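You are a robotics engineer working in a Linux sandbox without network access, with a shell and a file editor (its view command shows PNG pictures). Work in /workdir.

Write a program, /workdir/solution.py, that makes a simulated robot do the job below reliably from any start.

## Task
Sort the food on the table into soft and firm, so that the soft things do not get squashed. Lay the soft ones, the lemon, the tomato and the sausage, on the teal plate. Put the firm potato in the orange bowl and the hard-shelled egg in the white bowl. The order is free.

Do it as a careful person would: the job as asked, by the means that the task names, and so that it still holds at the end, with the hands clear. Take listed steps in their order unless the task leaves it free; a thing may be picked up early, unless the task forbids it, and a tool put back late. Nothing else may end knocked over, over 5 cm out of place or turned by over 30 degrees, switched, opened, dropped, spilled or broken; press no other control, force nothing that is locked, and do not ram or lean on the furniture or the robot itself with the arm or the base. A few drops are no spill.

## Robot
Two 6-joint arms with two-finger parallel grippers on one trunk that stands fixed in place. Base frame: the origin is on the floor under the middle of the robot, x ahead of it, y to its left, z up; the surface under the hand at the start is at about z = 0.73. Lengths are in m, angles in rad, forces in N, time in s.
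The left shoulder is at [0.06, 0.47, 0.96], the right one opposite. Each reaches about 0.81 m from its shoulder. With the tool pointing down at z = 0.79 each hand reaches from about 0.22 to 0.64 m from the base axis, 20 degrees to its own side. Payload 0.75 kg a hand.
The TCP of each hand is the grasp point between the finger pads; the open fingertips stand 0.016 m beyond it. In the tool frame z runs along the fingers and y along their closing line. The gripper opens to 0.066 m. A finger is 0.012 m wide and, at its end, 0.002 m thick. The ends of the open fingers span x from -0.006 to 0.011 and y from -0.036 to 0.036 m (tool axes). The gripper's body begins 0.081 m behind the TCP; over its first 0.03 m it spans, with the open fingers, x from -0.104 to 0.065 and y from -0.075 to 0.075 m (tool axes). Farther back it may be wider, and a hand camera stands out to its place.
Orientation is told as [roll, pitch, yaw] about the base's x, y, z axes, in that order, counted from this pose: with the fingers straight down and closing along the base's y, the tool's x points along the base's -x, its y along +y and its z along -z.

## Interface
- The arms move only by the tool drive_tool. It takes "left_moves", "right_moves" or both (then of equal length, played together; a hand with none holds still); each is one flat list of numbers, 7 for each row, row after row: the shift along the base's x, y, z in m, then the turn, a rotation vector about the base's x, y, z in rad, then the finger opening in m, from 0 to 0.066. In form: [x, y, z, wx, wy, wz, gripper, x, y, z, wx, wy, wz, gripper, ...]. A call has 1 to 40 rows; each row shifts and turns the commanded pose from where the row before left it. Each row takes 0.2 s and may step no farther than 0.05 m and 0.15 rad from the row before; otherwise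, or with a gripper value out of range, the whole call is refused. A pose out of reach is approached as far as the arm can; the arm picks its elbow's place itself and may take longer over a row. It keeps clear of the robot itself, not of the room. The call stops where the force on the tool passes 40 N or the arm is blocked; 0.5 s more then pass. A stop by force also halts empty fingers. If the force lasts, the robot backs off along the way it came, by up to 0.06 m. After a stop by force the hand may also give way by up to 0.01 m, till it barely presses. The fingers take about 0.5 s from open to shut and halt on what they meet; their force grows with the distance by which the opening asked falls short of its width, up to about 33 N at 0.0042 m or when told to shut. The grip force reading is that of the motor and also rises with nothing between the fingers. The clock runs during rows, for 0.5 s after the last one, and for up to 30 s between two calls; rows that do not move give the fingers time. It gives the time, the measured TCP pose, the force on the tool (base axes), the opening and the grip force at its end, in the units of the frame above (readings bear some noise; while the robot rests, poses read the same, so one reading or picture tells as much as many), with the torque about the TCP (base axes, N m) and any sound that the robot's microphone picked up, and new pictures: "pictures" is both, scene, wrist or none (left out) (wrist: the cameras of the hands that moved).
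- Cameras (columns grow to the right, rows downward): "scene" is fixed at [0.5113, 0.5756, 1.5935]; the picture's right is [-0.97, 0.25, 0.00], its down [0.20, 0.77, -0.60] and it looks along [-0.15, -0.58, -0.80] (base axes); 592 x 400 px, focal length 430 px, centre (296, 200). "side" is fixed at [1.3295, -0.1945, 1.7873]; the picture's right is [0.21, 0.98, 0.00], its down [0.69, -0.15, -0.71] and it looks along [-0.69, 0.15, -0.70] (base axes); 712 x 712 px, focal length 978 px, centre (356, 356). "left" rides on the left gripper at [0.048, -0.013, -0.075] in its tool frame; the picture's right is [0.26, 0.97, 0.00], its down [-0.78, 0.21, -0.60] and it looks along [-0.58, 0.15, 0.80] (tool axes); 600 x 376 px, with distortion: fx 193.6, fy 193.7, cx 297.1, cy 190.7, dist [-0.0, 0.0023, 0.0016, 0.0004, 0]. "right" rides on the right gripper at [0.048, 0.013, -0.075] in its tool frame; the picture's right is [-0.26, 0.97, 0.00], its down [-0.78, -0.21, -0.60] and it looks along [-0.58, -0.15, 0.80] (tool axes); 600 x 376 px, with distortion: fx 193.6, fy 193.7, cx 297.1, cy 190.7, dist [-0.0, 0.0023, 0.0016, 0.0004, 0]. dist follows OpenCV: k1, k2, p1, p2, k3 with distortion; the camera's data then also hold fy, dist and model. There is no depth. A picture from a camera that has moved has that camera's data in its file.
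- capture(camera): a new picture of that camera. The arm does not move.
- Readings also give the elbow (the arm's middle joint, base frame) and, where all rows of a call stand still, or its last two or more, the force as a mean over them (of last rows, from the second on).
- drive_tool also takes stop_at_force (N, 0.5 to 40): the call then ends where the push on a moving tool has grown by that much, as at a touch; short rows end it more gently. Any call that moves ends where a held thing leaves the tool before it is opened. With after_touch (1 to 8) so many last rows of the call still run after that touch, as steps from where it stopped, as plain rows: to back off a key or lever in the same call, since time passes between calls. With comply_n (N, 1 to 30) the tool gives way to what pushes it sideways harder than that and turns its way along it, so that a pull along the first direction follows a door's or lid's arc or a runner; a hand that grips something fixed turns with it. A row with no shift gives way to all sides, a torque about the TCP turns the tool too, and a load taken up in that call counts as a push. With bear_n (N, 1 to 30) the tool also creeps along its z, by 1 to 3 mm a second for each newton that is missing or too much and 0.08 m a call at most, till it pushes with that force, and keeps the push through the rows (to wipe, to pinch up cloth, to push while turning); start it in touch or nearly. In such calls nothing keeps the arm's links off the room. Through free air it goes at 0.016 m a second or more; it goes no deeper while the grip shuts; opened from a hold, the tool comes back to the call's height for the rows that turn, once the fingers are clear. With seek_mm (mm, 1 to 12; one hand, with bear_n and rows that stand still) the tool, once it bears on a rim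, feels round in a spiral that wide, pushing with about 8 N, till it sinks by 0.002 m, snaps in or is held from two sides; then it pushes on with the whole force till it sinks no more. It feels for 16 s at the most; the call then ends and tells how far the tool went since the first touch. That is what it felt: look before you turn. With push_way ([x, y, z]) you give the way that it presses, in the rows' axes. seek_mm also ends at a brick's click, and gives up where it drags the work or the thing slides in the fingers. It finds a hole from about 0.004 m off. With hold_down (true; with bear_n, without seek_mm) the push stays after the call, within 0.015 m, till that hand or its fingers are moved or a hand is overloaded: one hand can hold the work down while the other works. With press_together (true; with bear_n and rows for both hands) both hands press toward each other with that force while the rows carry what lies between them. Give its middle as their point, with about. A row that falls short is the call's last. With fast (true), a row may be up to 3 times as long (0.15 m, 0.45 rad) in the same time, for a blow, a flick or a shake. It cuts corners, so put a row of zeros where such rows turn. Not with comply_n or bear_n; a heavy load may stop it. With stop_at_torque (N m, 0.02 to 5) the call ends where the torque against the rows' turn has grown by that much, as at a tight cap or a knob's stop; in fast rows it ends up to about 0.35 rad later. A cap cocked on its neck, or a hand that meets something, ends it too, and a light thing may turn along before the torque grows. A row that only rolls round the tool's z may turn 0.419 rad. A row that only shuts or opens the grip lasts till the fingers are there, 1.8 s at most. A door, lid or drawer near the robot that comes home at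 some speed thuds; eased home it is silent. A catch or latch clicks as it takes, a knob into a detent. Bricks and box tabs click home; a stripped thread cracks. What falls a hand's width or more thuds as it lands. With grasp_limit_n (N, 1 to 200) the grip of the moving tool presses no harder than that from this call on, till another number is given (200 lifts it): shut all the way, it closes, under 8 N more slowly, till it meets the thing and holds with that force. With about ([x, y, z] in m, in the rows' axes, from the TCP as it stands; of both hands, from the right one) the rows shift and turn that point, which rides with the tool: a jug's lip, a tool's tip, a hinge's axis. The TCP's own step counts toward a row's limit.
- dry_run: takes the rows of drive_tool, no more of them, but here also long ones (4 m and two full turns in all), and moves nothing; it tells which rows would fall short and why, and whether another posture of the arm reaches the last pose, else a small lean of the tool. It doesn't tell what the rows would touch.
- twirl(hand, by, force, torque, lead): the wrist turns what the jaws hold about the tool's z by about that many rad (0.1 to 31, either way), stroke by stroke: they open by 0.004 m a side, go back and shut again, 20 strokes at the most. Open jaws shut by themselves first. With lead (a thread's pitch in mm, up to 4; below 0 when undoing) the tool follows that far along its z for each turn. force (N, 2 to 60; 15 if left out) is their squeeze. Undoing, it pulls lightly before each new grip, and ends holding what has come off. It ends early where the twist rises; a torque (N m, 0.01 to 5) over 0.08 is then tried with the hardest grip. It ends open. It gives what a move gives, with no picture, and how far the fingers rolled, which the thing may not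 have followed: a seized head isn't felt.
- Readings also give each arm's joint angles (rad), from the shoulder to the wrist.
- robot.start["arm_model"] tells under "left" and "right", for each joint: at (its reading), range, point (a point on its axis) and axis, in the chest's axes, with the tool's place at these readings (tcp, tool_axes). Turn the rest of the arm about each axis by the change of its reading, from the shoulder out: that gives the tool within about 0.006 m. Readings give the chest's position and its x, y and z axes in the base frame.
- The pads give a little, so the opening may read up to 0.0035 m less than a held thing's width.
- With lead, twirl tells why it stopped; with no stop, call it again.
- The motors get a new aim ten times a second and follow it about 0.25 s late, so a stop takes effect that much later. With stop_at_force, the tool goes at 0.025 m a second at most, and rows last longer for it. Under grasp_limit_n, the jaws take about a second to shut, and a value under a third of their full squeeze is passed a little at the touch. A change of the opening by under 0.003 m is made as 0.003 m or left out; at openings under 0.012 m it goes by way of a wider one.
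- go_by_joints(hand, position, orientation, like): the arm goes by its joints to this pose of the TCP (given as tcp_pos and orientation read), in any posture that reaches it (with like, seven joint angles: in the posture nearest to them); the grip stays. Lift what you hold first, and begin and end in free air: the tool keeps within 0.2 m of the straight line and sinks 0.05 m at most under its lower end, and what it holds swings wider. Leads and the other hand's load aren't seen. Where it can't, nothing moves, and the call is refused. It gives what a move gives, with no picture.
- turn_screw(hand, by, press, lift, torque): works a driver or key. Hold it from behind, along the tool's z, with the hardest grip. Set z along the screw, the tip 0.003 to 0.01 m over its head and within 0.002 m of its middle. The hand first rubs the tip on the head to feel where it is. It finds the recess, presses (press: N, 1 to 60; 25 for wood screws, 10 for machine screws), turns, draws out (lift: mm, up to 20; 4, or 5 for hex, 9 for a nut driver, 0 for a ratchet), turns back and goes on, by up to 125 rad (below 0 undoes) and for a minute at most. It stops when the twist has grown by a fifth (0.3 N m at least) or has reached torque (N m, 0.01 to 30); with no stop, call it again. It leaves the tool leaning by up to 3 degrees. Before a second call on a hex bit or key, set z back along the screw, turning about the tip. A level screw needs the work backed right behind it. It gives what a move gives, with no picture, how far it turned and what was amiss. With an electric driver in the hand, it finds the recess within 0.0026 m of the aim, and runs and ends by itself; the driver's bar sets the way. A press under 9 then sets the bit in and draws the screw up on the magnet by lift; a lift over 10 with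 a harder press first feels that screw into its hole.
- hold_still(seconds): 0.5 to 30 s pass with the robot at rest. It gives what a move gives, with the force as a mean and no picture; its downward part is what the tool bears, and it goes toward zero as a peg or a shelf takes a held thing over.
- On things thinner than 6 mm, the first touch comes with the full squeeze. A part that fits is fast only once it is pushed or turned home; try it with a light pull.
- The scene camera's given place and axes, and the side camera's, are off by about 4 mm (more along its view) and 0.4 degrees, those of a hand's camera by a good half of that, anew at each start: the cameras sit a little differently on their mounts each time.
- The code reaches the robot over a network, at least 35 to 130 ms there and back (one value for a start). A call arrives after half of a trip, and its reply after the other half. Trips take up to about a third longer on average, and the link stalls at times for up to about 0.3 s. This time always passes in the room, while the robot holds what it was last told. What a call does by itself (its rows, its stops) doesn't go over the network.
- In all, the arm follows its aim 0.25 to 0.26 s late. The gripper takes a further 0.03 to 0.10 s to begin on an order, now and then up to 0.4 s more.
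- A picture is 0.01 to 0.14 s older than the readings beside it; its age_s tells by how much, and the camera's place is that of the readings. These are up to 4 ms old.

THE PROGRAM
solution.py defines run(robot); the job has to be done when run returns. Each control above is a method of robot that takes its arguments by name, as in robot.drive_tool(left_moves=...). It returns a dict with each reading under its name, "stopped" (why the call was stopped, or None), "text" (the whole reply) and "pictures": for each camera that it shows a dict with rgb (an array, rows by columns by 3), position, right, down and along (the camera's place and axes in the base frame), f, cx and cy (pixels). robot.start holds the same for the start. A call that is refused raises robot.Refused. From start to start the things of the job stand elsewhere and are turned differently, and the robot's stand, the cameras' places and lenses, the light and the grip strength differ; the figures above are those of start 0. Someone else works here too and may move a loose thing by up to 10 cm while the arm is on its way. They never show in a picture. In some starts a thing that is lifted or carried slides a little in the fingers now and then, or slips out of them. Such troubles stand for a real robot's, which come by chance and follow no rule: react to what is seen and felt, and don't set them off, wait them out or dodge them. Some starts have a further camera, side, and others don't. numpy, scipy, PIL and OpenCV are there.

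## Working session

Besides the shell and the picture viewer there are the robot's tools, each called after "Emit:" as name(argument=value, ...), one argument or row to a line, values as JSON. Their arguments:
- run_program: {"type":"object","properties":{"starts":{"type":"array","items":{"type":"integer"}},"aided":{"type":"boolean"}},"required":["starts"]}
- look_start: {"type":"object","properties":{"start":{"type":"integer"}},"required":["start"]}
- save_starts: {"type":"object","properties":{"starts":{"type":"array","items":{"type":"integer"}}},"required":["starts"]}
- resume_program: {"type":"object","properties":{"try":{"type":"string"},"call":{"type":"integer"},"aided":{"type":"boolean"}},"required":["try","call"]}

Start 0 reads:
t: 0.0
left_tcp_pos: [0.2782, 0.0829, 1.0556]
left_orientation: [0.01, 0.005, -0.002]
left_wrist_force: [-0.1, -0.7, 1.1]
left_torque: [-0.04, 0.01, 0.0]
left_gripper_width: 0.066
left_grip_force: 0.0
left_joint angles: [1.058, 0.309, 0.0, 1.169, 0.0, 1.676, 1.056]
left_elbow: [0.1332, 0.341, 1.228]
right_tcp_pos: [0.3724, -0.1897, 0.9758]
right_orientation: [-0.008, 0.009, 0.0]
right_wrist_force: [1.0, 1.0, -0.7]
right_torque: [-0.02, -0.06, 0.0]
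right_gripper_width: 0.066
right_grip_force: 0.0
right_joint angles: [0.731, 0.239, 0.0, 1.539, 0.0, 1.375, 0.73]
right_elbow: [0.1559, -0.384, 1.237]
chest position: [0.0002, -0.0, 0.96]
chest axes: [[1.0, -0.0004, 0.0], [0.0004, 1.0, 0.0], [0.0, 0.0, 1.0]]
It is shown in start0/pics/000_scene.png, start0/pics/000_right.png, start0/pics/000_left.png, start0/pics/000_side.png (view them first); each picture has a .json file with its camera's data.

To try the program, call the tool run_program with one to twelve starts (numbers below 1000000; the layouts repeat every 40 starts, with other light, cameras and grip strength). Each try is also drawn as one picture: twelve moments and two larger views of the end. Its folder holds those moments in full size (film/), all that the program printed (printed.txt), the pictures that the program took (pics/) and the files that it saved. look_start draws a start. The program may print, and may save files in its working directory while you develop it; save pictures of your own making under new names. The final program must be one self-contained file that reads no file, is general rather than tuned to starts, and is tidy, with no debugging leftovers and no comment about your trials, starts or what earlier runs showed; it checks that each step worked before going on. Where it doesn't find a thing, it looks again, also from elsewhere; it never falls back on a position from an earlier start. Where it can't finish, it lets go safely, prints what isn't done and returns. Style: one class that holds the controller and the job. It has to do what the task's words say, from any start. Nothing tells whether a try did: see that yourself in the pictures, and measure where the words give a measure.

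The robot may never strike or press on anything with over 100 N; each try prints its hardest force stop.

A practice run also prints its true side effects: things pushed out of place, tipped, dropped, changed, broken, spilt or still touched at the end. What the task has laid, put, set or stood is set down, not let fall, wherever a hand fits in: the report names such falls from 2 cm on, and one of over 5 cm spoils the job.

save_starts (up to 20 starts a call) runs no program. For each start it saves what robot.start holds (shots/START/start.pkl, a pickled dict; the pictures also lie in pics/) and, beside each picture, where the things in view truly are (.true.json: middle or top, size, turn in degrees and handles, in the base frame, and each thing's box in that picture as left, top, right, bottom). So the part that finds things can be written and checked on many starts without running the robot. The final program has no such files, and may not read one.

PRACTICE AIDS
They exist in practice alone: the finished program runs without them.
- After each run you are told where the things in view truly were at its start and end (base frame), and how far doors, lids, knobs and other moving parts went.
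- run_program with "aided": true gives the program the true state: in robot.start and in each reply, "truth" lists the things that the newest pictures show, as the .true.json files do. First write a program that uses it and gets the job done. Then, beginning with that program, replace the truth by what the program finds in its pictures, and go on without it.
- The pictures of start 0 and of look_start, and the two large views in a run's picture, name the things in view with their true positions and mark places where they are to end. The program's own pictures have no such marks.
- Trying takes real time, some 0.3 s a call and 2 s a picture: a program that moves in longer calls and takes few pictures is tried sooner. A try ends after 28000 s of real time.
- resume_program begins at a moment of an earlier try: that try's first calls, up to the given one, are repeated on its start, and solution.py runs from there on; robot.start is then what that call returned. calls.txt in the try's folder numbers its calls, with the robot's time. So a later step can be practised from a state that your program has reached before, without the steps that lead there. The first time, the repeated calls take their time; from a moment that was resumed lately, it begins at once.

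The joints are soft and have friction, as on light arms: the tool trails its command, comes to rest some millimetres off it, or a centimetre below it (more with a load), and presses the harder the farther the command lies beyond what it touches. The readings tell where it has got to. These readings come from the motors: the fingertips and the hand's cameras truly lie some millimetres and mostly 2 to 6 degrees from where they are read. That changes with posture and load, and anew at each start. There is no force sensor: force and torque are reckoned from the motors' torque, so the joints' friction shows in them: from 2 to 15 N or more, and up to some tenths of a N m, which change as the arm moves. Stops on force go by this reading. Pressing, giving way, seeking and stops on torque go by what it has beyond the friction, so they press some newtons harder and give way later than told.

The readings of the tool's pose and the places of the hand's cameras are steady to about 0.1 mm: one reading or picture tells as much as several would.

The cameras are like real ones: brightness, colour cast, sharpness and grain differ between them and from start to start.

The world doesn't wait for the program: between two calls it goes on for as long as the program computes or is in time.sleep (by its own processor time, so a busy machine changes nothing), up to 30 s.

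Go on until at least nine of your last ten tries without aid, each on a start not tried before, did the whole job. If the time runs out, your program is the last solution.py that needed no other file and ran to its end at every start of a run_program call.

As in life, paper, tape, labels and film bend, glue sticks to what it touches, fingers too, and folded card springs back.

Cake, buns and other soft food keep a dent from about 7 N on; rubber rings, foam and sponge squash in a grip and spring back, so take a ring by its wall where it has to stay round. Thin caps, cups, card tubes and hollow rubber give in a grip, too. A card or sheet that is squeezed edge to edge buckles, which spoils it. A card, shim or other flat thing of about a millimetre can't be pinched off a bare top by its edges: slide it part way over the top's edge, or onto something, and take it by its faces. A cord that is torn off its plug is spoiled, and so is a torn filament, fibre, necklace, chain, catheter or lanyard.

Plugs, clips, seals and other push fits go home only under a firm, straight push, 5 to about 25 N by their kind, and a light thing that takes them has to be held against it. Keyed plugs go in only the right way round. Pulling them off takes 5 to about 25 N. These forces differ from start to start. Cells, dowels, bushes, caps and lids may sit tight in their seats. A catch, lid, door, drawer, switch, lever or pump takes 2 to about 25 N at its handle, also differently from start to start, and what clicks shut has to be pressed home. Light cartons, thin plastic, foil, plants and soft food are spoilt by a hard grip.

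```bash
cd /workdir; ls -laR . | head -60; cat start0/pics/*.json | head -200; nproc; free -g; python3 -c "import cv2, scipy, numpy; print(cv2.__version__, scipy.__version__, numpy.__version__)"; pip list 2>/dev/null
```

```text
.:
total 16
drwxr-xr-x  4 agent agent 4096 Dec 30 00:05 .
drwxr-xr-x 22 root  root  4096 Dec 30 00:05 ..
drwxr-xr-x  2 agent agent 4096 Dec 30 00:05 pics
drwxr-xr-x  3 agent agent 4096 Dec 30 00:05 start0

./pics:
total 8
drwxr-xr-x 2 agent agent 4096 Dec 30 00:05 .
drwxr-xr-x 4 agent agent 4096 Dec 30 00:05 ..

./start0:
total 12
drwxr-xr-x 3 agent agent 4096 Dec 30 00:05 .
drwxr-xr-x 4 agent agent 4096 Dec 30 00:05 ..
drwxr-xr-x 2 agent agent 4096 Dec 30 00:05 pics

./start0/pics:
total 1780
drwxr-xr-x 2 agent agent   4096 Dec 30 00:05 .
drwxr-xr-x 3 agent agent   4096 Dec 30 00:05 ..
-rw-r--r-- 1 agent agent    271 Jan  1  1970 000_left.json
-rw-r--r-- 1 agent agent 295818 Jan  1  1970 000_left.png
-rw-r--r-- 1 agent agent    276 Jan  1  1970 000_right.json
-rw-r--r-- 1 agent agent 354149 Jan  1  1970 000_right.png
-rw-r--r-- 1 agent agent    197 Jan  1  1970 000_scene.json
-rw-r--r-- 1 agent agent 410042 Jan  1  1970 000_scene.png
-rw-r--r-- 1 agent agent    198 Jan  1  1970 000_side.json
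-rw-r--r-- 1 agent agent 726526 Jan  1  1970 000_side.png
{"position": [0.2314, 0.0705, 1.131], "right": [-0.2545, 0.967, 0.0129], "down": [0.7793, 0.1971, 0.5948], "along": [0.5726, 0.1614, -0.8037], "f": 193.6, "cx": 297.1, "cy": 190.7, "fy": 193.7, "dist": [-0.0, 0.0023, 0.0016, 0.0004, 0], "model": "radial", "age_s": 0.072}{"position": [0.3238, -0.1758, 1.0512], "right": [0.2555, 0.9668, -0.0098], "down": [0.7816, -0.2006, 0.5907], "along": [0.5691, -0.1585, -0.8069], "f": 193.6, "cx": 297.1, "cy": 190.7, "fy": 193.7, "dist": [-0.0, 0.0023, 0.0016, 0.0004, 0], "model": "radial", "age_s": 0.074}{"position": [0.5113, 0.5756, 1.5935], "right": [-0.9688, 0.2477, 0.0], "down": [0.1976, 0.7732, -0.6026], "along": [-0.1492, -0.5839, -0.798], "f": 430.5, "cx": 296.0, "cy": 200.0, "age_s": 0.074}{"position": [1.3295, -0.1945, 1.7873], "right": [0.2149, 0.9766, 0.0], "down": [0.6883, -0.1515, -0.7095], "along": [-0.6929, 0.1525, -0.7048], "f": 978.1, "cx": 356.0, "cy": 356.0, "age_s": 0.071}2
               total        used        free      shared  buff/cache   available
Mem:               3           0           3           0           0           3
Swap:              0           0           0
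4.12.0 1.16.1 2.3.5
```

View /workdir/start0/pics/000_scene.png

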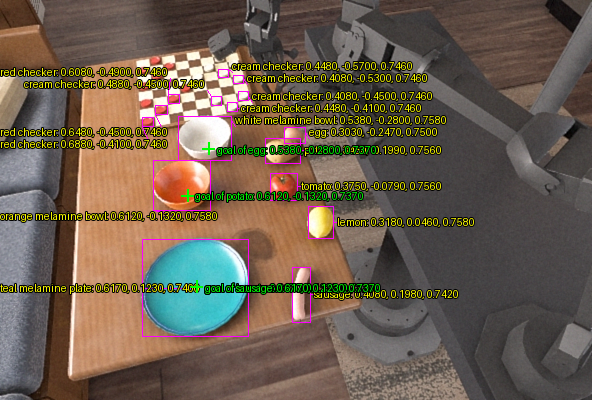

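View /workdir/start0/pics/000_side.png

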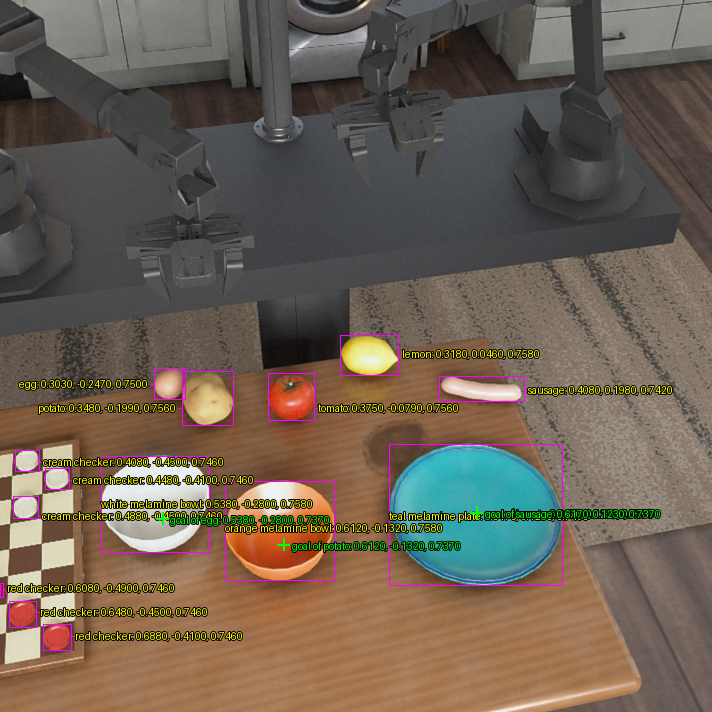

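View /workdir/start0/pics/000_left.png

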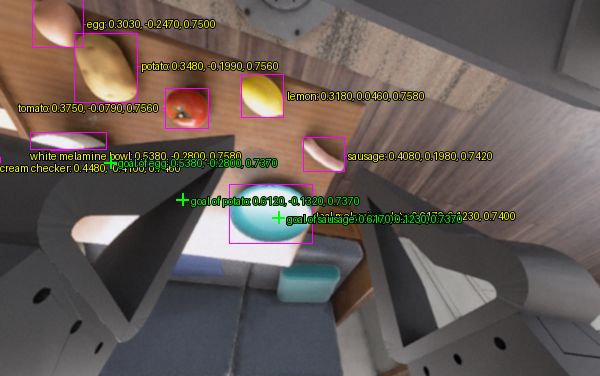

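View /workdir/start0/pics/000_right.png

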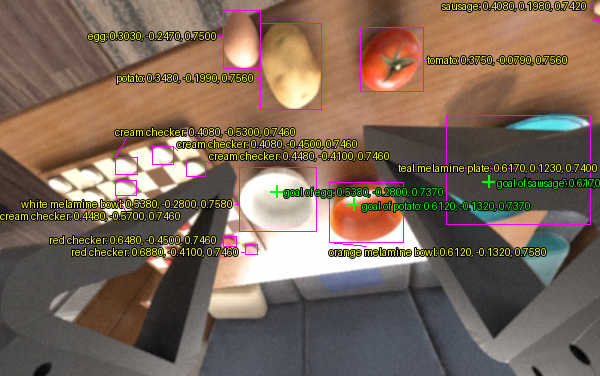

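Emit:
save_starts(
  starts=[0,1,2,3,4,5,6,7,8,9,10,11,12,13,14,15,16,17,18,19],
)

```text
shots/0: start.pkl, pics/000_scene.true.json, pics/000_right.true.json, pics/000_left.true.json, pics/000_side.true.json
shots/1: start.pkl, pics/000_scene.true.json, pics/000_right.true.json, pics/000_left.true.json, pics/000_side.true.json
shots/2: start.pkl, pics/000_scene.true.json, pics/000_right.true.json, pics/000_left.true.json, pics/000_side.true.json
shots/3: start.pkl, pics/000_scene.true.json, pics/000_right.true.json, pics/000_left.true.json, pics/000_side.true.json
shots/4: start.pkl, pics/000_scene.true.json, pics/000_right.true.json, pics/000_left.true.json, pics/000_side.true.json
shots/5: start.pkl, pics/000_scene.true.json, pics/000_right.true.json, pics/000_left.true.json, pics/000_side.true.json
shots/6: start.pkl, pics/000_scene.true.json, pics/000_right.true.json, pics/000_left.true.json, pics/000_side.true.json
shots/7: start.pkl, pics/000_scene.true.json, pics/000_right.true.json, pics/000_left.true.json, pics/000_side.true.json
shots/8: start.pkl, pics/000_scene.true.json, pics/000_right.true.json, pics/000_left.true.json, pics/000_side.true.json
shots/9: start.pkl, pics/000_scene.true.json, pics/000_right.true.json, pics/000_left.true.json, pics/000_side.true.json
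shots/10: start.pkl, pics/000_scene.true.json, pics/000_right.true.json, pics/000_left.true.json, pics/000_side.true.json
shots/11: start.pkl, pics/000_scene.true.json, pics/000_right.true.json, pics/000_left.true.json, pics/000_side.true.json
shots/12: start.pkl, pics/000_scene.true.json, pics/000_right.true.json, pics/000_left.true.json, pics/000_side.true.json
shots/13: start.pkl, pics/000_scene.true.json, pics/000_right.true.json, pics/000_left.true.json, pics/000_side.true.json
shots/14: start.pkl, pics/000_scene.true.json, pics/000_right.true.json, pics/000_left.true.json, pics/000_side.true.json
shots/15: start.pkl, pics/000_scene.true.json, pics/000_right.true.json, pics/000_left.true.json, pics/000_side.true.json
shots/16: start.pkl, pics/000_scene.true.json, pics/000_right.true.json, pics/000_left.true.json, pics/000_side.true.json
shots/17: start.pkl, pics/000_scene.true.json, pics/000_right.true.json, pics/000_left.true.json, pics/000_side.true.json
shots/18: start.pkl, pics/000_scene.true.json, pics/000_right.true.json, pics/000_left.true.json, pics/000_side.true.json
shots/19: start.pkl, pics/000_scene.true.json, pics/000_right.true.json, pics/000_left.true.json, pics/000_side.true.json
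```

```bash
cd /workdir; ls shots/0 shots/0/pics shots/1/pics; cat shots/0/pics/000_scene.true.json; python3 -c "
import pickle
d=pickle.load(open('shots/0/start.pkl','rb'))
for k,v in d.items():
    if k=='pictures':
        for c,p in v.items(): print(c,{a:(b.shape if hasattr(b,'shape') else b) for a,b in p.items()})
    else: print(k,repr(v))
"; for i in $(seq 0 19); do echo $i $(ls shots/$i/pics/*.png); done
```

```text
shots/0:
pics
start.pkl

shots/0/pics:
000_left.json
000_left.png
000_left.true.json
000_right.json
000_right.png
000_right.true.json
000_scene.json
000_scene.png
000_scene.true.json
000_side.json
000_side.png
000_side.true.json

shots/1/pics:
000_left.json
000_left.png
000_left.true.json
000_right.json
000_right.png
000_right.true.json
000_scene.json
000_scene.png
000_scene.true.json
000_side.json
000_side.png
000_side.true.json
{"time_s": 0.0, "things": [{"name": "lemon", "centre": [0.318, 0.046, 0.758], "corners": [[0.302, 0.01, 0.758], [0.341, 0.028, 0.76], [0.336, 0.088, 0.759], [0.293, 0.059, 0.756]], "top_z": 0.787, "box": [308, 206, 333, 238]}, {"name": "teal melamine plate", "centre": [0.617, 0.123, 0.74], "size": [0.224, 0.218, 0.02], "yaw": -102.0, "tilt": 0, "foot_top_z": [0.73, 0.75], "box": [142, 239, 248, 336]}, {"name": "tomato", "centre": [0.375, -0.079, 0.756], "corners": [[0.381, -0.111, 0.76], [0.407, -0.073, 0.756], [0.367, -0.047, 0.757], [0.344, -0.087, 0.754]], "top_z": 0.782, "box": [270, 173, 297, 200]}, {"name": "sausage", "centre": [0.408, 0.198, 0.742], "corners": [[0.394, 0.146, 0.741], [0.431, 0.249, 0.744], [0.413, 0.251, 0.742], [0.378, 0.145, 0.741]], "top_z": 0.754, "box": [292, 267, 310, 322]}, {"name": "potato", "centre": [0.348, -0.199, 0.756], "size": [0.091, 0.066, 0.053], "yaw": 14.0, "tilt": 0, "foot_top_z":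 [0.73, 0.783], "box": [265, 138, 300, 163]}, {"name": "orange melamine bowl", "centre": [0.612, -0.132, 0.758], "size": [0.136, 0.133, 0.056], "yaw": -1.0, "tilt": 0, "foot_top_z": [0.73, 0.786], "box": [153, 160, 210, 210]}, {"name": "egg", "centre": [0.303, -0.247, 0.75], "size": [0.043, 0.043, 0.057], "yaw": -104.0, "tilt": 108, "foot_top_z": [0.718, 0.781], "box": [284, 127, 305, 143]}, {"name": "white melamine bowl", "centre": [0.538, -0.28, 0.758], "size": [0.136, 0.133, 0.056], "yaw": 180.0, "tilt": 0, "foot_top_z": [0.73, 0.786], "box": [178, 116, 231, 160]}, {"name": "cream checker", "centre": [0.448, -0.41, 0.746], "size": [0.03, 0.029, 0.008], "yaw": -168.0, "tilt": 0, "foot_top_z": [0.742, 0.75], "box": [227, 102, 237, 111]}, {"name": "cream checker", "centre": [0.408, -0.45, 0.746], "size": [0.03, 0.029, 0.008], "yaw": -118.0, "tilt": 0, "foot_top_z": [0.742, 0.75], "box": [238, 91, 248, 100]}, {"name": "cream checker", "centre": [0.488, -0.45, 0.746], "size": [0.03, 0.029, 0.008], "yaw": -171.0, "tilt": 0, "foot_top_z": [0.742, 0.75], "box": [211, 96, 221, 105]}, {"name": "cream checker", "centre": [0.408, -0.53, 0.746], "size": [0.03, 0.029, 0.008], "yaw": -119.0, "tilt": 0, "foot_top_z": [0.742, 0.75], "box": [233, 75, 243, 83]}, {"name": "red checker", "centre": [0.648, -0.45, 0.746], "size": [0.03, 0.029, 0.008], "yaw": -135.0, "tilt": 0, "foot_top_z": [0.742, 0.75], "box": [155, 105, 167, 114]}, {"name": "red checker", "centre": [0.608, -0.49, 0.746], "size": [0.03, 0.029, 0.008], "yaw": -108.0, "tilt": 0, "foot_top_z": [0.742, 0.75], "box": [168, 94, 179, 103]}, {"name": "red checker", "centre": [0.688, -0.41, 0.746], "size": [0.03, 0.029, 0.008], "yaw": -107.0, "tilt": 0, "foot_top_z": [0.742, 0.75], "box": [142, 117, 153, 126]}, {"name": "cream checker",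 "centre": [0.448, -0.57, 0.746], "size": [0.03, 0.029, 0.008], "yaw": -177.0, "tilt": 0, "foot_top_z": [0.742, 0.75], "box": [218, 69, 228, 77]}]}stopped None
text 't: 0.0\nleft_tcp_pos: [0.2782, 0.0829, 1.0556]\nleft_orientation: [0.01, 0.005, -0.002]\nleft_wrist_force: [-0.1, -0.7, 1.1]\nleft_torque: [-0.04, 0.01, 0.0]\nleft_gripper_width: 0.066\nleft_grip_force: 0.0\nleft_joint angles: [1.058, 0.309, 0.0, 1.169, 0.0, 1.676, 1.056]\nleft_elbow: [0.1332, 0.341, 1.228]\nright_tcp_pos: [0.3724, -0.1897, 0.9758]\nright_orientation: [-0.008, 0.009, 0.0]\nright_wrist_force: [1.0, 1.0, -0.7]\nright_torque: [-0.02, -0.06, 0.0]\nright_gripper_width: 0.066\nright_grip_force: 0.0\nright_joint angles: [0.731, 0.239, 0.0, 1.539, 0.0, 1.375, 0.73]\nright_elbow: [0.1559, -0.384, 1.237]\nchest position: [0.0002, -0.0, 0.96]\nchest axes: [[1.0, -0.0004, 0.0], [0.0004, 1.0, 0.0], [0.0, 0.0, 1.0]]'
t 0.0
left_tcp_pos [0.2782, 0.0829, 1.0556]
left_orientation [0.01, 0.005, -0.002]
left_wrist_force [-0.1, -0.7, 1.1]
left_torque [-0.04, 0.01, 0.0]
left_gripper_width 0.066
left_grip_force 0.0
left_joint angles [1.058, 0.309, 0.0, 1.169, 0.0, 1.676, 1.056]
left_elbow [0.1332, 0.341, 1.228]
right_tcp_pos [0.3724, -0.1897, 0.9758]
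right_orientation [-0.008, 0.009, 0.0]
right_wrist_force [1.0, 1.0, -0.7]
right_torque [-0.02, -0.06, 0.0]
right_gripper_width 0.066
right_grip_force 0.0
right_joint angles [0.731, 0.239, 0.0, 1.539, 0.0, 1.375, 0.73]
right_elbow [0.1559, -0.384, 1.237]
chest position [0.0002, -0.0, 0.96]
chest axes [[1.0, -0.0004, 0.0], [0.0004, 1.0, 0.0], [0.0, 0.0, 1.0]]
scene {'position': (3,), 'right': (3,), 'down': (3,), 'along': (3,), 'f': 430.5, 'cx': 296.0, 'cy': 200.0, 'age_s': 0.074, 'rgb': (400, 592, 3)}
right {'position': (3,), 'right': (3,), 'down': (3,), 'along': (3,), 'f': 193.6, 'cx': 297.1, 'cy': 190.7, 'fy': 193.7, 'dist': (5,), 'model': 'radial', 'age_s': 0.074, 'rgb': (376, 600, 3)}
left {'position': (3,), 'right': (3,), 'down': (3,), 'along': (3,), 'f': 193.6, 'cx': 297.1, 'cy': 190.7, 'fy': 193.7, 'dist': (5,), 'model': 'radial', 'age_s': 0.072, 'rgb': (376, 600, 3)}
side {'position': (3,), 'right': (3,), 'down': (3,), 'along': (3,), 'f': 978.1, 'cx': 356.0, 'cy': 356.0, 'age_s': 0.071, 'rgb': (712, 712, 3)}
arm_model {'left': {'at': [1.05784, 0.30945, 0.0, 1.16867, -0.00052, 1.67587, 1.05592], 'range': [[-3.05433, 3.05433], [-1.81514, 1.22173], [0.0, 0.0], [0.03491, 3.10669], [-3.05433, 3.05433], [-1.8326, 2.19911], [-3.05433, 3.05433]], 'point': [[0.06, 0.47, -0.048], [0.06, 0.47, 0.0], [0.06, 0.47, 0.0], [0.1327, 0.341, 0.2676], [0.2304, 0.1675, 0.2861], [0.2793, 0.0807, 0.2954], [0.2787, 0.0819, 0.1907]], 'axis': [[0.0, 0.0, -1.0], [0.8713, 0.4908, 0.0], [0.0, 0.0, 0.0], [0.8713, 0.4908, 0.0], [-0.4887, 0.8675, -0.0926], [0.8712, 0.4909, 0.0005], [0.0057, -0.011, 0.9999]], 'slides': [False, False, False, False, False, False, False], 'tcp': [0.2782, 0.0829, 0.0957], 'tool_axes': [[-1.0, 0.001, 0.0049], [0.0011, 0.9999, 0.011], [-0.0049, 0.011, -0.9999]]}, 'right':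 {'at': [0.73164, 0.23841, 0.0, 1.54025, 0.00035, 1.37584, 0.7299], 'range': [[-3.05433, 3.05433], [-1.81514, 1.22173], [0.0, 0.0], [0.03491, 3.10669], [-3.05433, 3.05433], [-1.8326, 2.19911], [-3.05433, 3.05433]], 'point': [[0.06, -0.47, -0.0481], [0.06, -0.47, 0.0], [0.06, -0.47, 0.0], [0.1558, -0.384, 0.2775], [0.3014, -0.2533, 0.2362], [0.3742, -0.1879, 0.2156], [0.3732, -0.1888, 0.1108]], 'axis': [[0.0, 0.0, 1.0], [-0.6681, 0.7441, 0.0], [0.0, 0.0, 0.0], [-0.6681, 0.7441, 0.0], [0.7281, 0.6537, -0.2063], [-0.668, 0.7441, 0.0003], [-0.0097, -0.0083, -0.9999]], 'slides': [False, False, False, False, False, False, False], 'tcp': [0.3723, -0.1896, 0.0158], 'tool_axes': [[-1.0, -0.0009, 0.0089], [-0.001, 1.0, -0.0083], [-0.0089, -0.0083, -0.9999]]}}
0 shots/0/pics/000_left.png shots/0/pics/000_right.png shots/0/pics/000_scene.png shots/0/pics/000_side.png
1 shots/1/pics/000_left.png shots/1/pics/000_right.png shots/1/pics/000_scene.png shots/1/pics/000_side.png
2 shots/2/pics/000_left.png shots/2/pics/000_right.png shots/2/pics/000_scene.png shots/2/pics/000_side.png
3 shots/3/pics/000_left.png shots/3/pics/000_right.png shots/3/pics/000_scene.png shots/3/pics/000_side.png
4 shots/4/pics/000_left.png shots/4/pics/000_right.png shots/4/pics/000_scene.png shots/4/pics/000_side.png
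5 shots/5/pics/000_left.png shots/5/pics/000_right.png shots/5/pics/000_scene.png shots/5/pics/000_side.png
6 shots/6/pics/000_left.png shots/6/pics/000_right.png shots/6/pics/000_scene.png shots/6/pics/000_side.png
7 shots/7/pics/000_left.png shots/7/pics/000_right.png shots/7/pics/000_scene.png shots/7/pics/000_side.png
8 shots/8/pics/000_left.png shots/8/pics/000_right.png shots/8/pics/000_scene.png shots/8/pics/000_side.png
9 shots/9/pics/000_left.png shots/9/pics/000_right.png shots/9/pics/000_scene.png shots/9/pics/000_side.png
10 shots/10/pics/000_left.png shots/10/pics/000_right.png shots/10/pics/000_scene.png shots/10/pics/000_side.png
11 shots/11/pics/000_left.png shots/11/pics/000_right.png shots/11/pics/000_scene.png shots/11/pics/000_side.png
12 shots/12/pics/000_left.png shots/12/pics/000_right.png shots/12/pics/000_scene.png shots/12/pics/000_side.png
13 shots/13/pics/000_left.png shots/13/pics/000_right.png shots/13/pics/000_scene.png shots/13/pics/000_side.png
14 shots/14/pics/000_left.png shots/14/pics/000_right.png shots/14/pics/000_scene.png shots/14/pics/000_side.png
15 shots/15/pics/000_left.png shots/15/pics/000_right.png shots/15/pics/000_scene.png shots/15/pics/000_side.png
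16 shots/16/pics/000_left.png shots/16/pics/000_right.png shots/16/pics/000_scene.png shots/16/pics/000_side.png
17 shots/17/pics/000_left.png shots/17/pics/000_right.png shots/17/pics/000_scene.png shots/17/pics/000_side.png
18 shots/18/pics/000_left.png shots/18/pics/000_right.png shots/18/pics/000_scene.png shots/18/pics/000_side.png
19 shots/19/pics/000_left.png shots/19/pics/000_right.png shots/19/pics/000_scene.png shots/19/pics/000_side.png
```

```bash
cd /workdir; mkdir -p tools view; cat > tools/common.py <<'E'
import pickle, json, numpy as np, cv2, glob, os
def load(s): return pickle.load(open(f'/workdir/shots/{s}/start.pkl','rb'))
def truth(s):
    out={}
    for f in glob.glob(f'/workdir/shots/{s}/pics/*.true.json'):
        for t in json.load(open(f))['things']:
            out[t['name']]=t
    return out
def sheet(ims,cols,path,labels=None):
    h=max(i.shape[0] for i in ims); w=max(i.shape[1] for i in ims)
    rows=(len(ims)+cols-1)//cols
    S=np.zeros((rows*h,cols*w,3),np.uint8)
    for k,i in enumerate(ims):
        i=np.ascontiguousarray(i).copy()
        if labels: cv2.putText(i,str(labels[k]),(4,16),0,0.55,(255,255,0),2)
        S[k//cols*h:k//cols*h+i.shape[0],k%cols*w:k%cols*w+i.shape[1]]=i
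    cv2.imwrite(path,S[...,::-1])
E
cat > /tmp/a.py <<'E'
import sys; sys.path.insert(0,'/workdir/tools')
from common import *
for a in (0,9):
    ss=list(range(a,a+9))
    sheet([load(s)['pictures']['scene']['rgb'] for s in ss],3,f'/workdir/view/scene{a}.png',ss)
for s in range(20):
    d=load(s); T=truth(s)
    print(s, list(d['pictures']), d['left_tcp_pos'], d['right_tcp_pos'], d['chest position'], d['pictures']['scene']['position'])
    for n,t in T.items():
        if 'checker' in n: continue
        if 'corners' in t:
            c=np.array(t['corners']); print('   ',n,t['centre'],np.round([np.linalg.norm(c[1]-c[0]),np.linalg.norm(c[2]-c[1])],3),t['top_z'])
        else: print('   ',n,t['centre'],t['size'],t['yaw'],t['tilt'],t['foot_top_z'])
E
python3 /tmp/a.py
```

```text
0 ['scene', 'right', 'left', 'side'] [0.2782, 0.0829, 1.0556] [0.3724, -0.1897, 0.9758] [0.0002, -0.0, 0.96] [0.5113 0.5756 1.5935]
    lemon [0.318, 0.046, 0.758] [0.043 0.06 ] 0.787
    teal melamine plate [0.617, 0.123, 0.74] [0.224, 0.218, 0.02] -102.0 0 [0.73, 0.75]
    tomato [0.375, -0.079, 0.756] [0.046 0.048] 0.782
    sausage [0.408, 0.198, 0.742] [0.109 0.018] 0.754
    potato [0.348, -0.199, 0.756] [0.091, 0.066, 0.053] 14.0 0 [0.73, 0.783]
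    orange melamine bowl [0.612, -0.132, 0.758] [0.136, 0.133, 0.056] -1.0 0 [0.73, 0.786]
    egg [0.303, -0.247, 0.75] [0.043, 0.043, 0.057] -104.0 108 [0.718, 0.781]
    white melamine bowl [0.538, -0.28, 0.758] [0.136, 0.133, 0.056] 180.0 0 [0.73, 0.786]
1 ['scene', 'right', 'left', 'side'] [0.3685, 0.198, 1.0127] [0.3255, -0.1387, 1.0064] [-0.0001, 0.0, 0.9601] [1.1823 0.3233 1.8939]
    lemon [0.419, 0.062, 0.758] [0.061 0.053] 0.787
    teal melamine plate [0.621, 0.2, 0.74] [0.224, 0.218, 0.02] 1.0 0 [0.73, 0.75]
    tomato [0.3, 0.041, 0.756] [0.047 0.044] 0.782
    sausage [0.418, 0.223, 0.742] [0.018 0.112] 0.754
    potato [0.333, -0.067, 0.756] [0.091, 0.066, 0.053] -78.0 0 [0.73, 0.783]
    orange melamine bowl [0.615, -0.042, 0.758] [0.136, 0.133, 0.056] -51.0 0 [0.73, 0.786]
    egg [0.306, -0.33, 0.749] [0.043, 0.043, 0.057] 44.0 98 [0.718, 0.781]
    white melamine bowl [0.583, -0.23, 0.758] [0.136, 0.133, 0.056] -180.0 0 [0.73, 0.786]
2 ['scene', 'right', 'left', 'side'] [0.4176, 0.3163, 0.9603] [0.352, -0.0345, 0.9981] [0.0001, -0.0001, 0.96] [0.9202 0.3431 1.6224]
    lemon [0.32, 0.187, 0.758] [0.06  0.053] 0.787
    teal melamine plate [0.6, 0.267, 0.74] [0.224, 0.218, 0.02] 180.0 0 [0.73, 0.75]
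    tomato [0.438, 0.107, 0.756] [0.046 0.048] 0.782
    sausage [0.4, 0.296, 0.742] [0.019 0.112] 0.754
    potato [0.356, -0.002, 0.756] [0.091, 0.066, 0.053] -30.0 0 [0.73, 0.783]
    orange melamine bowl [0.57, 0.067, 0.758] [0.136, 0.133, 0.056] 180.0 0 [0.73, 0.786]
    egg [0.374, -0.25, 0.749] [0.043, 0.043, 0.057] 95.0 109 [0.718, 0.781]
    white melamine bowl [0.57, -0.093, 0.758] [0.136, 0.133, 0.056] 180.0 0 [0.73, 0.786]
3 ['scene', 'right', 'left', 'side'] [0.3792, 0.4475, 1.009] [0.2882, 0.0214, 0.9356] [0.0, -0.0001, 0.9603] [ 0.7956 -0.4251  1.5691]
    lemon [0.471, 0.361, 0.758] [0.052 0.05 ] 0.787
    teal melamine plate [0.687, 0.386, 0.74] [0.224, 0.218, 0.02] 77.0 0 [0.73, 0.75]
    tomato [0.288, 0.141, 0.756] [0.047 0.047] 0.782
    sausage [0.319, 0.359, 0.742] [0.018 0.104] 0.754
    potato [0.415, 0.115, 0.756] [0.091, 0.066, 0.053] 161.0 0 [0.73, 0.783]
    orange melamine bowl [0.655, 0.144, 0.758] [0.136, 0.133, 0.056] -59.0 0 [0.73, 0.786]
    egg [0.365, 0.018, 0.749] [0.043, 0.043, 0.057] -160.0 98 [0.718, 0.781]
    white melamine bowl [0.556, -0.03, 0.758] [0.136, 0.133, 0.056] -180.0 0 [0.73, 0.786]
4 ['scene', 'right', 'left', 'side'] [0.409, 0.2637, 0.9763] [0.3391, -0.1004, 0.9853] [-0.0, -0.0001, 0.96] [1.104  0.1317 1.4577]
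    lemon [0.346, 0.097, 0.758] [0.05  0.047] 0.787
    teal melamine plate [0.593, 0.185, 0.74] [0.224, 0.218, 0.02] 98.0 0 [0.73, 0.75]
    tomato [0.301, 0.009, 0.756] [0.046 0.044] 0.782
    sausage [0.295, 0.218, 0.742] [0.104 0.017] 0.754
    potato [0.337, -0.09, 0.756] [0.091, 0.066, 0.053] -21.0 0 [0.73, 0.783]
    orange melamine bowl [0.48, -0.02, 0.758] [0.136, 0.133, 0.056] 180.0 0 [0.73, 0.786]
    egg [0.259, -0.149, 0.749] [0.043, 0.043, 0.057] -106.0 98 [0.718, 0.781]
    white melamine bowl [0.53, -0.169, 0.758] [0.136, 0.133, 0.056] 177.0 0 [0.73, 0.786]
5 ['scene', 'right', 'left', 'side'] [0.331, 0.1259, 1.0014] [0.3789, -0.1768, 0.9782] [-0.0001, 0.0001, 0.9599] [ 0.9007 -0.5858  1.4682]
    lemon [0.301, 0.025, 0.758] [0.042 0.061] 0.787
    teal melamine plate [0.608, 0.081, 0.74] [0.224, 0.218, 0.02] 0.0 0 [0.73, 0.75]
    tomato [0.429, -0.023, 0.756] [0.045 0.05 ] 0.782
    sausage [0.339, 0.152, 0.742] [0.109 0.018] 0.754
    potato [0.402, -0.192, 0.756] [0.091, 0.066, 0.053] -15.0 0 [0.73, 0.783]
    orange melamine bowl [0.625, -0.115, 0.758] [0.136, 0.133, 0.056] 4.0 0 [0.73, 0.786]
    egg [0.325, -0.233, 0.749] [0.043, 0.043, 0.057] -91.0 98 [0.718, 0.781]
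    white melamine bowl [0.582, -0.279, 0.758] [0.136, 0.133, 0.056] 81.0 0 [0.73, 0.786]
6 ['scene', 'right', 'left', 'side'] [0.4105, 0.354, 1.0167] [0.3486, -0.0622, 0.9774] [-0.0001, -0.0001, 0.9601] [1.0128 0.1581 1.5889]
    lemon [0.291, 0.215, 0.758] [0.05  0.047] 0.787
    teal melamine plate [0.568, 0.294, 0.74] [0.224, 0.218, 0.02] 105.0 0 [0.73, 0.75]
    tomato [0.428, 0.081, 0.756] [0.051 0.045] 0.782
    sausage [0.283, 0.332, 0.742] [0.016 0.109] 0.754
    potato [0.301, 0.03, 0.756] [0.091, 0.066, 0.053] -84.0 0 [0.73, 0.783]
    orange melamine bowl [0.569, 0.03, 0.758] [0.136, 0.133, 0.056] 180.0 0 [0.73, 0.786]
    egg [0.244, -0.049, 0.749] [0.043, 0.043, 0.057] -72.0 98 [0.718, 0.781]
    white melamine bowl [0.626, -0.126, 0.758] [0.136, 0.133, 0.056] -97.0 0 [0.73, 0.786]
7 ['scene', 'right', 'left', 'side'] [0.3906, 0.1494, 0.9707] [0.3678, -0.1989, 0.9654] [0.0001, -0.0001, 0.9599] [0.839  0.3705 1.6316]
    lemon [0.391, 0.06, 0.758] [0.05  0.043] 0.787
    teal melamine plate [0.615, 0.155, 0.74] [0.224, 0.218, 0.02] 13.0 0 [0.73, 0.75]
    tomato [0.429, -0.102, 0.756] [0.046 0.048] 0.782
    sausage [0.377, 0.239, 0.742] [0.019 0.111] 0.754
    potato [0.455, -0.22, 0.756] [0.091, 0.066, 0.053] 73.0 0 [0.73, 0.783]
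    orange melamine bowl [0.593, -0.07, 0.758] [0.136, 0.133, 0.056] 180.0 0 [0.73, 0.786]
    egg [0.32, -0.199, 0.749] [0.043, 0.043, 0.057] -108.0 98 [0.718, 0.781]
    white melamine bowl [0.618, -0.241, 0.758] [0.136, 0.133, 0.056] 97.0 0 [0.73, 0.786]
8 ['scene', 'right', 'left', 'side'] [0.366, 0.2025, 1.0285] [0.3293, -0.1297, 0.9896] [0.0, -0.0, 0.9598] [0.825  0.7411 1.3987]
    lemon [0.373, 0.124, 0.758] [0.043 0.061] 0.787
    teal melamine plate [0.662, 0.228, 0.74] [0.224, 0.218, 0.02] -4.0 0 [0.73, 0.75]
    tomato [0.324, -0.039, 0.756] [0.046 0.045] 0.782
    sausage [0.329, 0.286, 0.742] [0.109 0.022] 0.754
    potato [0.448, -0.014, 0.756] [0.091, 0.066, 0.053] -41.0 0 [0.73, 0.783]
    orange melamine bowl [0.589, -0.013, 0.758] [0.136, 0.133, 0.056] -2.0 0 [0.73, 0.786]
    egg [0.354, -0.246, 0.75] [0.043, 0.043, 0.057] 127.0 92 [0.722, 0.778]
    white melamine bowl [0.658, -0.188, 0.758] [0.136, 0.133, 0.056] 2.0 0 [0.73, 0.786]
9 ['scene', 'right', 'left', 'side'] [0.4096, 0.2345, 1.0243] [0.3899, -0.1498, 0.9588] [-0.0, 0.0001, 0.96] [ 0.9157 -0.5931  1.4179]
    lemon [0.322, 0.088, 0.758] [0.053 0.05 ] 0.787
    teal melamine plate [0.696, 0.202, 0.74] [0.224, 0.218, 0.02] 88.0 0 [0.73, 0.75]
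    tomato [0.455, 0.139, 0.756] [0.047 0.047] 0.782
    sausage [0.322, 0.297, 0.742] [0.115 0.019] 0.754
    potato [0.369, -0.118, 0.756] [0.091, 0.066, 0.053] 176.0 0 [0.73, 0.783]
    orange melamine bowl [0.553, -0.01, 0.758] [0.136, 0.133, 0.056] 162.0 0 [0.73, 0.786]
    egg [0.478, -0.186, 0.749] [0.043, 0.043, 0.057] -174.0 98 [0.718, 0.781]
    white melamine bowl [0.679, -0.188, 0.758] [0.136, 0.133, 0.056] -84.0 0 [0.73, 0.786]
10 ['scene', 'right', 'left', 'side'] [0.4192, 0.2468, 1.0012] [0.339, -0.1014, 0.992] [-0.0002, 0.0001, 0.9602] [ 0.9474 -0.3655  1.644 ]
    lemon [0.336, 0.125, 0.758] [0.06  0.052] 0.787
    teal melamine plate [0.66, 0.193, 0.74] [0.224, 0.218, 0.02] 38.0 0 [0.73, 0.75]
    tomato [0.374, -0.041, 0.756] [0.045 0.047] 0.782
    sausage [0.387, 0.214, 0.742] [0.018 0.115] 0.754
    potato [0.323, -0.151, 0.756] [0.091, 0.066, 0.053] 13.0 0 [0.73, 0.783]
    orange melamine bowl [0.52, -0.06, 0.758] [0.136, 0.133, 0.056] -180.0 0 [0.73, 0.786]
    egg [0.316, -0.239, 0.749] [0.043, 0.043, 0.057] 113.0 102 [0.715, 0.784]
    white melamine bowl [0.554, -0.231, 0.758] [0.136, 0.133, 0.056] 172.0 0 [0.73, 0.786]
11 ['scene', 'right', 'left', 'side'] [0.4219, 0.2606, 1.0329] [0.3384, -0.1039, 1.0395] [-0.0002, -0.0002, 0.96] [1.2049 0.0676 1.432 ]
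    lemon [0.356, 0.127, 0.758] [0.05  0.042] 0.787
    teal melamine plate [0.63, 0.224, 0.74] [0.224, 0.218, 0.02] 73.0 0 [0.73, 0.75]
    tomato [0.366, 0.002, 0.756] [0.044 0.047] 0.782
    sausage [0.33, 0.248, 0.742] [0.104 0.018] 0.754
    potato [0.334, -0.094, 0.756] [0.091, 0.066, 0.053] 176.0 0 [0.73, 0.783]
    orange melamine bowl [0.54, -0.012, 0.758] [0.136, 0.133, 0.056] -92.0 0 [0.73, 0.786]
    egg [0.307, -0.217, 0.749] [0.043, 0.043, 0.057] 0.0 98 [0.718, 0.781]
    white melamine bowl [0.493, -0.181, 0.758] [0.136, 0.133, 0.056] -9.0 0 [0.73, 0.786]
12 ['scene', 'right', 'left', 'side'] [0.3637, 0.2071, 1.0344] [0.3452, -0.0778, 0.9817] [0.0001, 0.0003, 0.9598] [0.8662 0.6505 1.506 ]
    lemon [0.355, 0.213, 0.758] [0.043 0.06 ] 0.787
    teal melamine plate [0.694, 0.212, 0.74] [0.224, 0.218, 0.02] -83.0 0 [0.73, 0.75]
    tomato [0.325, 0.095, 0.756] [0.046 0.048] 0.782
    sausage [0.507, 0.252, 0.742] [0.114 0.018] 0.754
    potato [0.347, -0.052, 0.756] [0.091, 0.066, 0.053] -79.0 0 [0.73, 0.783]
    orange melamine bowl [0.599, -0.032, 0.758] [0.136, 0.133, 0.056] 93.0 0 [0.73, 0.786]
    egg [0.401, -0.181, 0.749] [0.043, 0.043, 0.057] 121.0 102 [0.715, 0.784]
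    white melamine bowl [0.645, -0.189, 0.758] [0.136, 0.133, 0.056] 93.0 0 [0.73, 0.786]
13 ['scene', 'right', 'left', 'side'] [0.366, 0.2025, 1.0106] [0.4014, -0.1152, 0.9633] [-0.0002, -0.0001, 0.96] [ 0.9859 -0.3344  1.497 ]
    lemon [0.297, 0.164, 0.758] [0.061 0.053] 0.787
    teal melamine plate [0.56, 0.221, 0.74] [0.224, 0.218, 0.02] 87.0 0 [0.73, 0.75]
    tomato [0.297, 0.048, 0.756] [0.047 0.049] 0.782
    sausage [0.335, 0.318, 0.742] [0.018 0.112] 0.754
    potato [0.426, -0.07, 0.756] [0.091, 0.066, 0.053] 152.0 0 [0.73, 0.783]
    orange melamine bowl [0.569, 0.02, 0.758] [0.136, 0.133, 0.056] 87.0 0 [0.73, 0.786]
    egg [0.303, -0.263, 0.749] [0.043, 0.043, 0.057] 44.0 98 [0.718, 0.781]
    white melamine bowl [0.563, -0.13, 0.758] [0.136, 0.133, 0.056] 180.0 0 [0.73, 0.786]
14 ['scene', 'right', 'left', 'side'] [0.3569, 0.2177, 0.9955] [0.2833, -0.0602, 1.0581] [0.0001, -0.0001, 0.9598] [1.201  0.0043 1.4391]
    lemon [0.327, 0.174, 0.758] [0.05  0.043] 0.787
    teal melamine plate [0.663, 0.249, 0.74] [0.224, 0.218, 0.02] 97.0 0 [0.73, 0.75]
    tomato [0.354, 0.043, 0.756] [0.046 0.044] 0.782
    sausage [0.435, 0.287, 0.742] [0.018 0.109] 0.754
    potato [0.326, -0.064, 0.756] [0.091, 0.066, 0.053] -14.0 0 [0.73, 0.783]
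    orange melamine bowl [0.526, 0.022, 0.758] [0.136, 0.133, 0.056] -68.0 0 [0.73, 0.786]
    egg [0.333, -0.124, 0.755] [0.043, 0.043, 0.057] 110.0 55 [0.715, 0.794]
    white melamine bowl [0.57, -0.149, 0.758] [0.136, 0.133, 0.056] 180.0 0 [0.73, 0.786]
15 ['scene', 'right', 'left', 'side'] [0.3986, 0.241, 0.9881] [0.3897, -0.1514, 0.9644] [-0.0002, -0.0, 0.9599] [ 0.9947 -0.0412  1.5811]
    lemon [0.358, 0.129, 0.758] [0.06  0.052] 0.787
    teal melamine plate [0.6, 0.173, 0.74] [0.224, 0.218, 0.02] -180.0 0 [0.73, 0.75]
    tomato [0.32, 0.029, 0.756] [0.048 0.048] 0.782
    sausage [0.399, 0.214, 0.742] [0.11  0.018] 0.754
    potato [0.343, -0.104, 0.756] [0.091, 0.066, 0.053] 161.0 0 [0.73, 0.783]
    orange melamine bowl [0.57, -0.027, 0.758] [0.136, 0.133, 0.056] -180.0 0 [0.73, 0.786]
    egg [0.429, -0.204, 0.749] [0.043, 0.043, 0.057] 134.0 102 [0.715, 0.784]
    white melamine bowl [0.551, -0.194, 0.758] [0.136, 0.133, 0.056] -12.0 0 [0.73, 0.786]
16 ['scene', 'right', 'left', 'side'] [0.3213, 0.1486, 1.0065] [0.3289, -0.1305, 1.0119] [-0.0001, 0.0001, 0.96] [ 0.4583 -0.8036  1.4112]
    lemon [0.329, 0.049, 0.758] [0.051 0.043] 0.787
    teal melamine plate [0.631, 0.206, 0.74] [0.224, 0.218, 0.02] -166.0 0 [0.73, 0.75]
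    tomato [0.332, -0.045, 0.756] [0.048 0.046] 0.782
    sausage [0.332, 0.252, 0.742] [0.114 0.018] 0.754
    potato [0.435, -0.178, 0.756] [0.091, 0.066, 0.053] -110.0 0 [0.73, 0.783]
    orange melamine bowl [0.57, -0.096, 0.758] [0.136, 0.133, 0.056] 180.0 0 [0.73, 0.786]
    egg [0.317, -0.209, 0.749] [0.043, 0.043, 0.057] -93.0 98 [0.718, 0.781]
    white melamine bowl [0.57, -0.256, 0.758] [0.136, 0.133, 0.056] 180.0 0 [0.73, 0.786]
17 ['scene', 'right', 'left', 'side'] [0.3908, 0.1475, 0.9655] [0.2727, -0.0987, 1.0636] [-0.0002, -0.0, 0.96] [0.9893 0.3925 1.5988]
    lemon [0.488, 0.08, 0.758] [0.053 0.049] 0.787
    teal melamine plate [0.677, 0.171, 0.74] [0.224, 0.218, 0.02] 76.0 0 [0.73, 0.75]
    tomato [0.344, 0.003, 0.756] [0.046 0.044] 0.782
    sausage [0.467, 0.229, 0.742] [0.018 0.104] 0.754
    potato [0.321, -0.135, 0.756] [0.091, 0.066, 0.053] 143.0 0 [0.73, 0.783]
    orange melamine bowl [0.63, -0.07, 0.758] [0.136, 0.133, 0.056] 180.0 0 [0.73, 0.786]
    egg [0.32, -0.346, 0.749] [0.043, 0.043, 0.057] 26.0 98 [0.718, 0.781]
    white melamine bowl [0.545, -0.226, 0.758] [0.136, 0.133, 0.056] 179.0 0 [0.73, 0.786]
18 ['scene', 'right', 'left', 'side'] [0.3337, 0.1189, 1.0224] [0.3218, -0.1461, 1.0167] [0.0, -0.0, 0.9601] [ 0.9403 -0.6213  1.4242]
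    lemon [0.369, 0.103, 0.758] [0.06  0.053] 0.787
    teal melamine plate [0.653, 0.19, 0.74] [0.224, 0.218, 0.02] 37.0 0 [0.73, 0.75]
    tomato [0.294, 0.005, 0.756] [0.048 0.047] 0.782
    sausage [0.311, 0.19, 0.742] [0.018 0.112] 0.754
    potato [0.387, -0.145, 0.756] [0.091, 0.066, 0.053] 37.0 0 [0.73, 0.783]
    orange melamine bowl [0.545, -0.07, 0.758] [0.136, 0.133, 0.056] 180.0 0 [0.73, 0.786]
    egg [0.398, -0.228, 0.75] [0.043, 0.043, 0.057] -105.0 108 [0.718, 0.781]
    white melamine bowl [0.583, -0.225, 0.758] [0.136, 0.133, 0.056] -178.0 0 [0.73, 0.786]
19 ['scene', 'right', 'left', 'side'] [0.2849, 0.056, 1.0632] [0.3601, -0.2777, 1.0678] [0.0002, -0.0, 0.9601] [ 0.9396 -0.0248  1.6682]
    lemon [0.377, 0.009, 0.758] [0.056 0.052] 0.787
    teal melamine plate [0.616, 0.096, 0.74] [0.224, 0.218, 0.02] -90.0 0 [0.73, 0.75]
    tomato [0.359, -0.165, 0.756] [0.045 0.047] 0.782
    sausage [0.351, 0.165, 0.742] [0.01  0.114] 0.754
    potato [0.309, -0.298, 0.756] [0.091, 0.066, 0.053] -55.0 0 [0.73, 0.783]
    orange melamine bowl [0.633, -0.122, 0.758] [0.136, 0.133, 0.056] -62.0 0 [0.73, 0.786]
    egg [0.42, -0.405, 0.75] [0.043, 0.043, 0.057] 11.0 93 [0.72, 0.781]
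    white melamine bowl [0.594, -0.316, 0.758] [0.136, 0.133, 0.056] -170.0 0 [0.73, 0.786]
```

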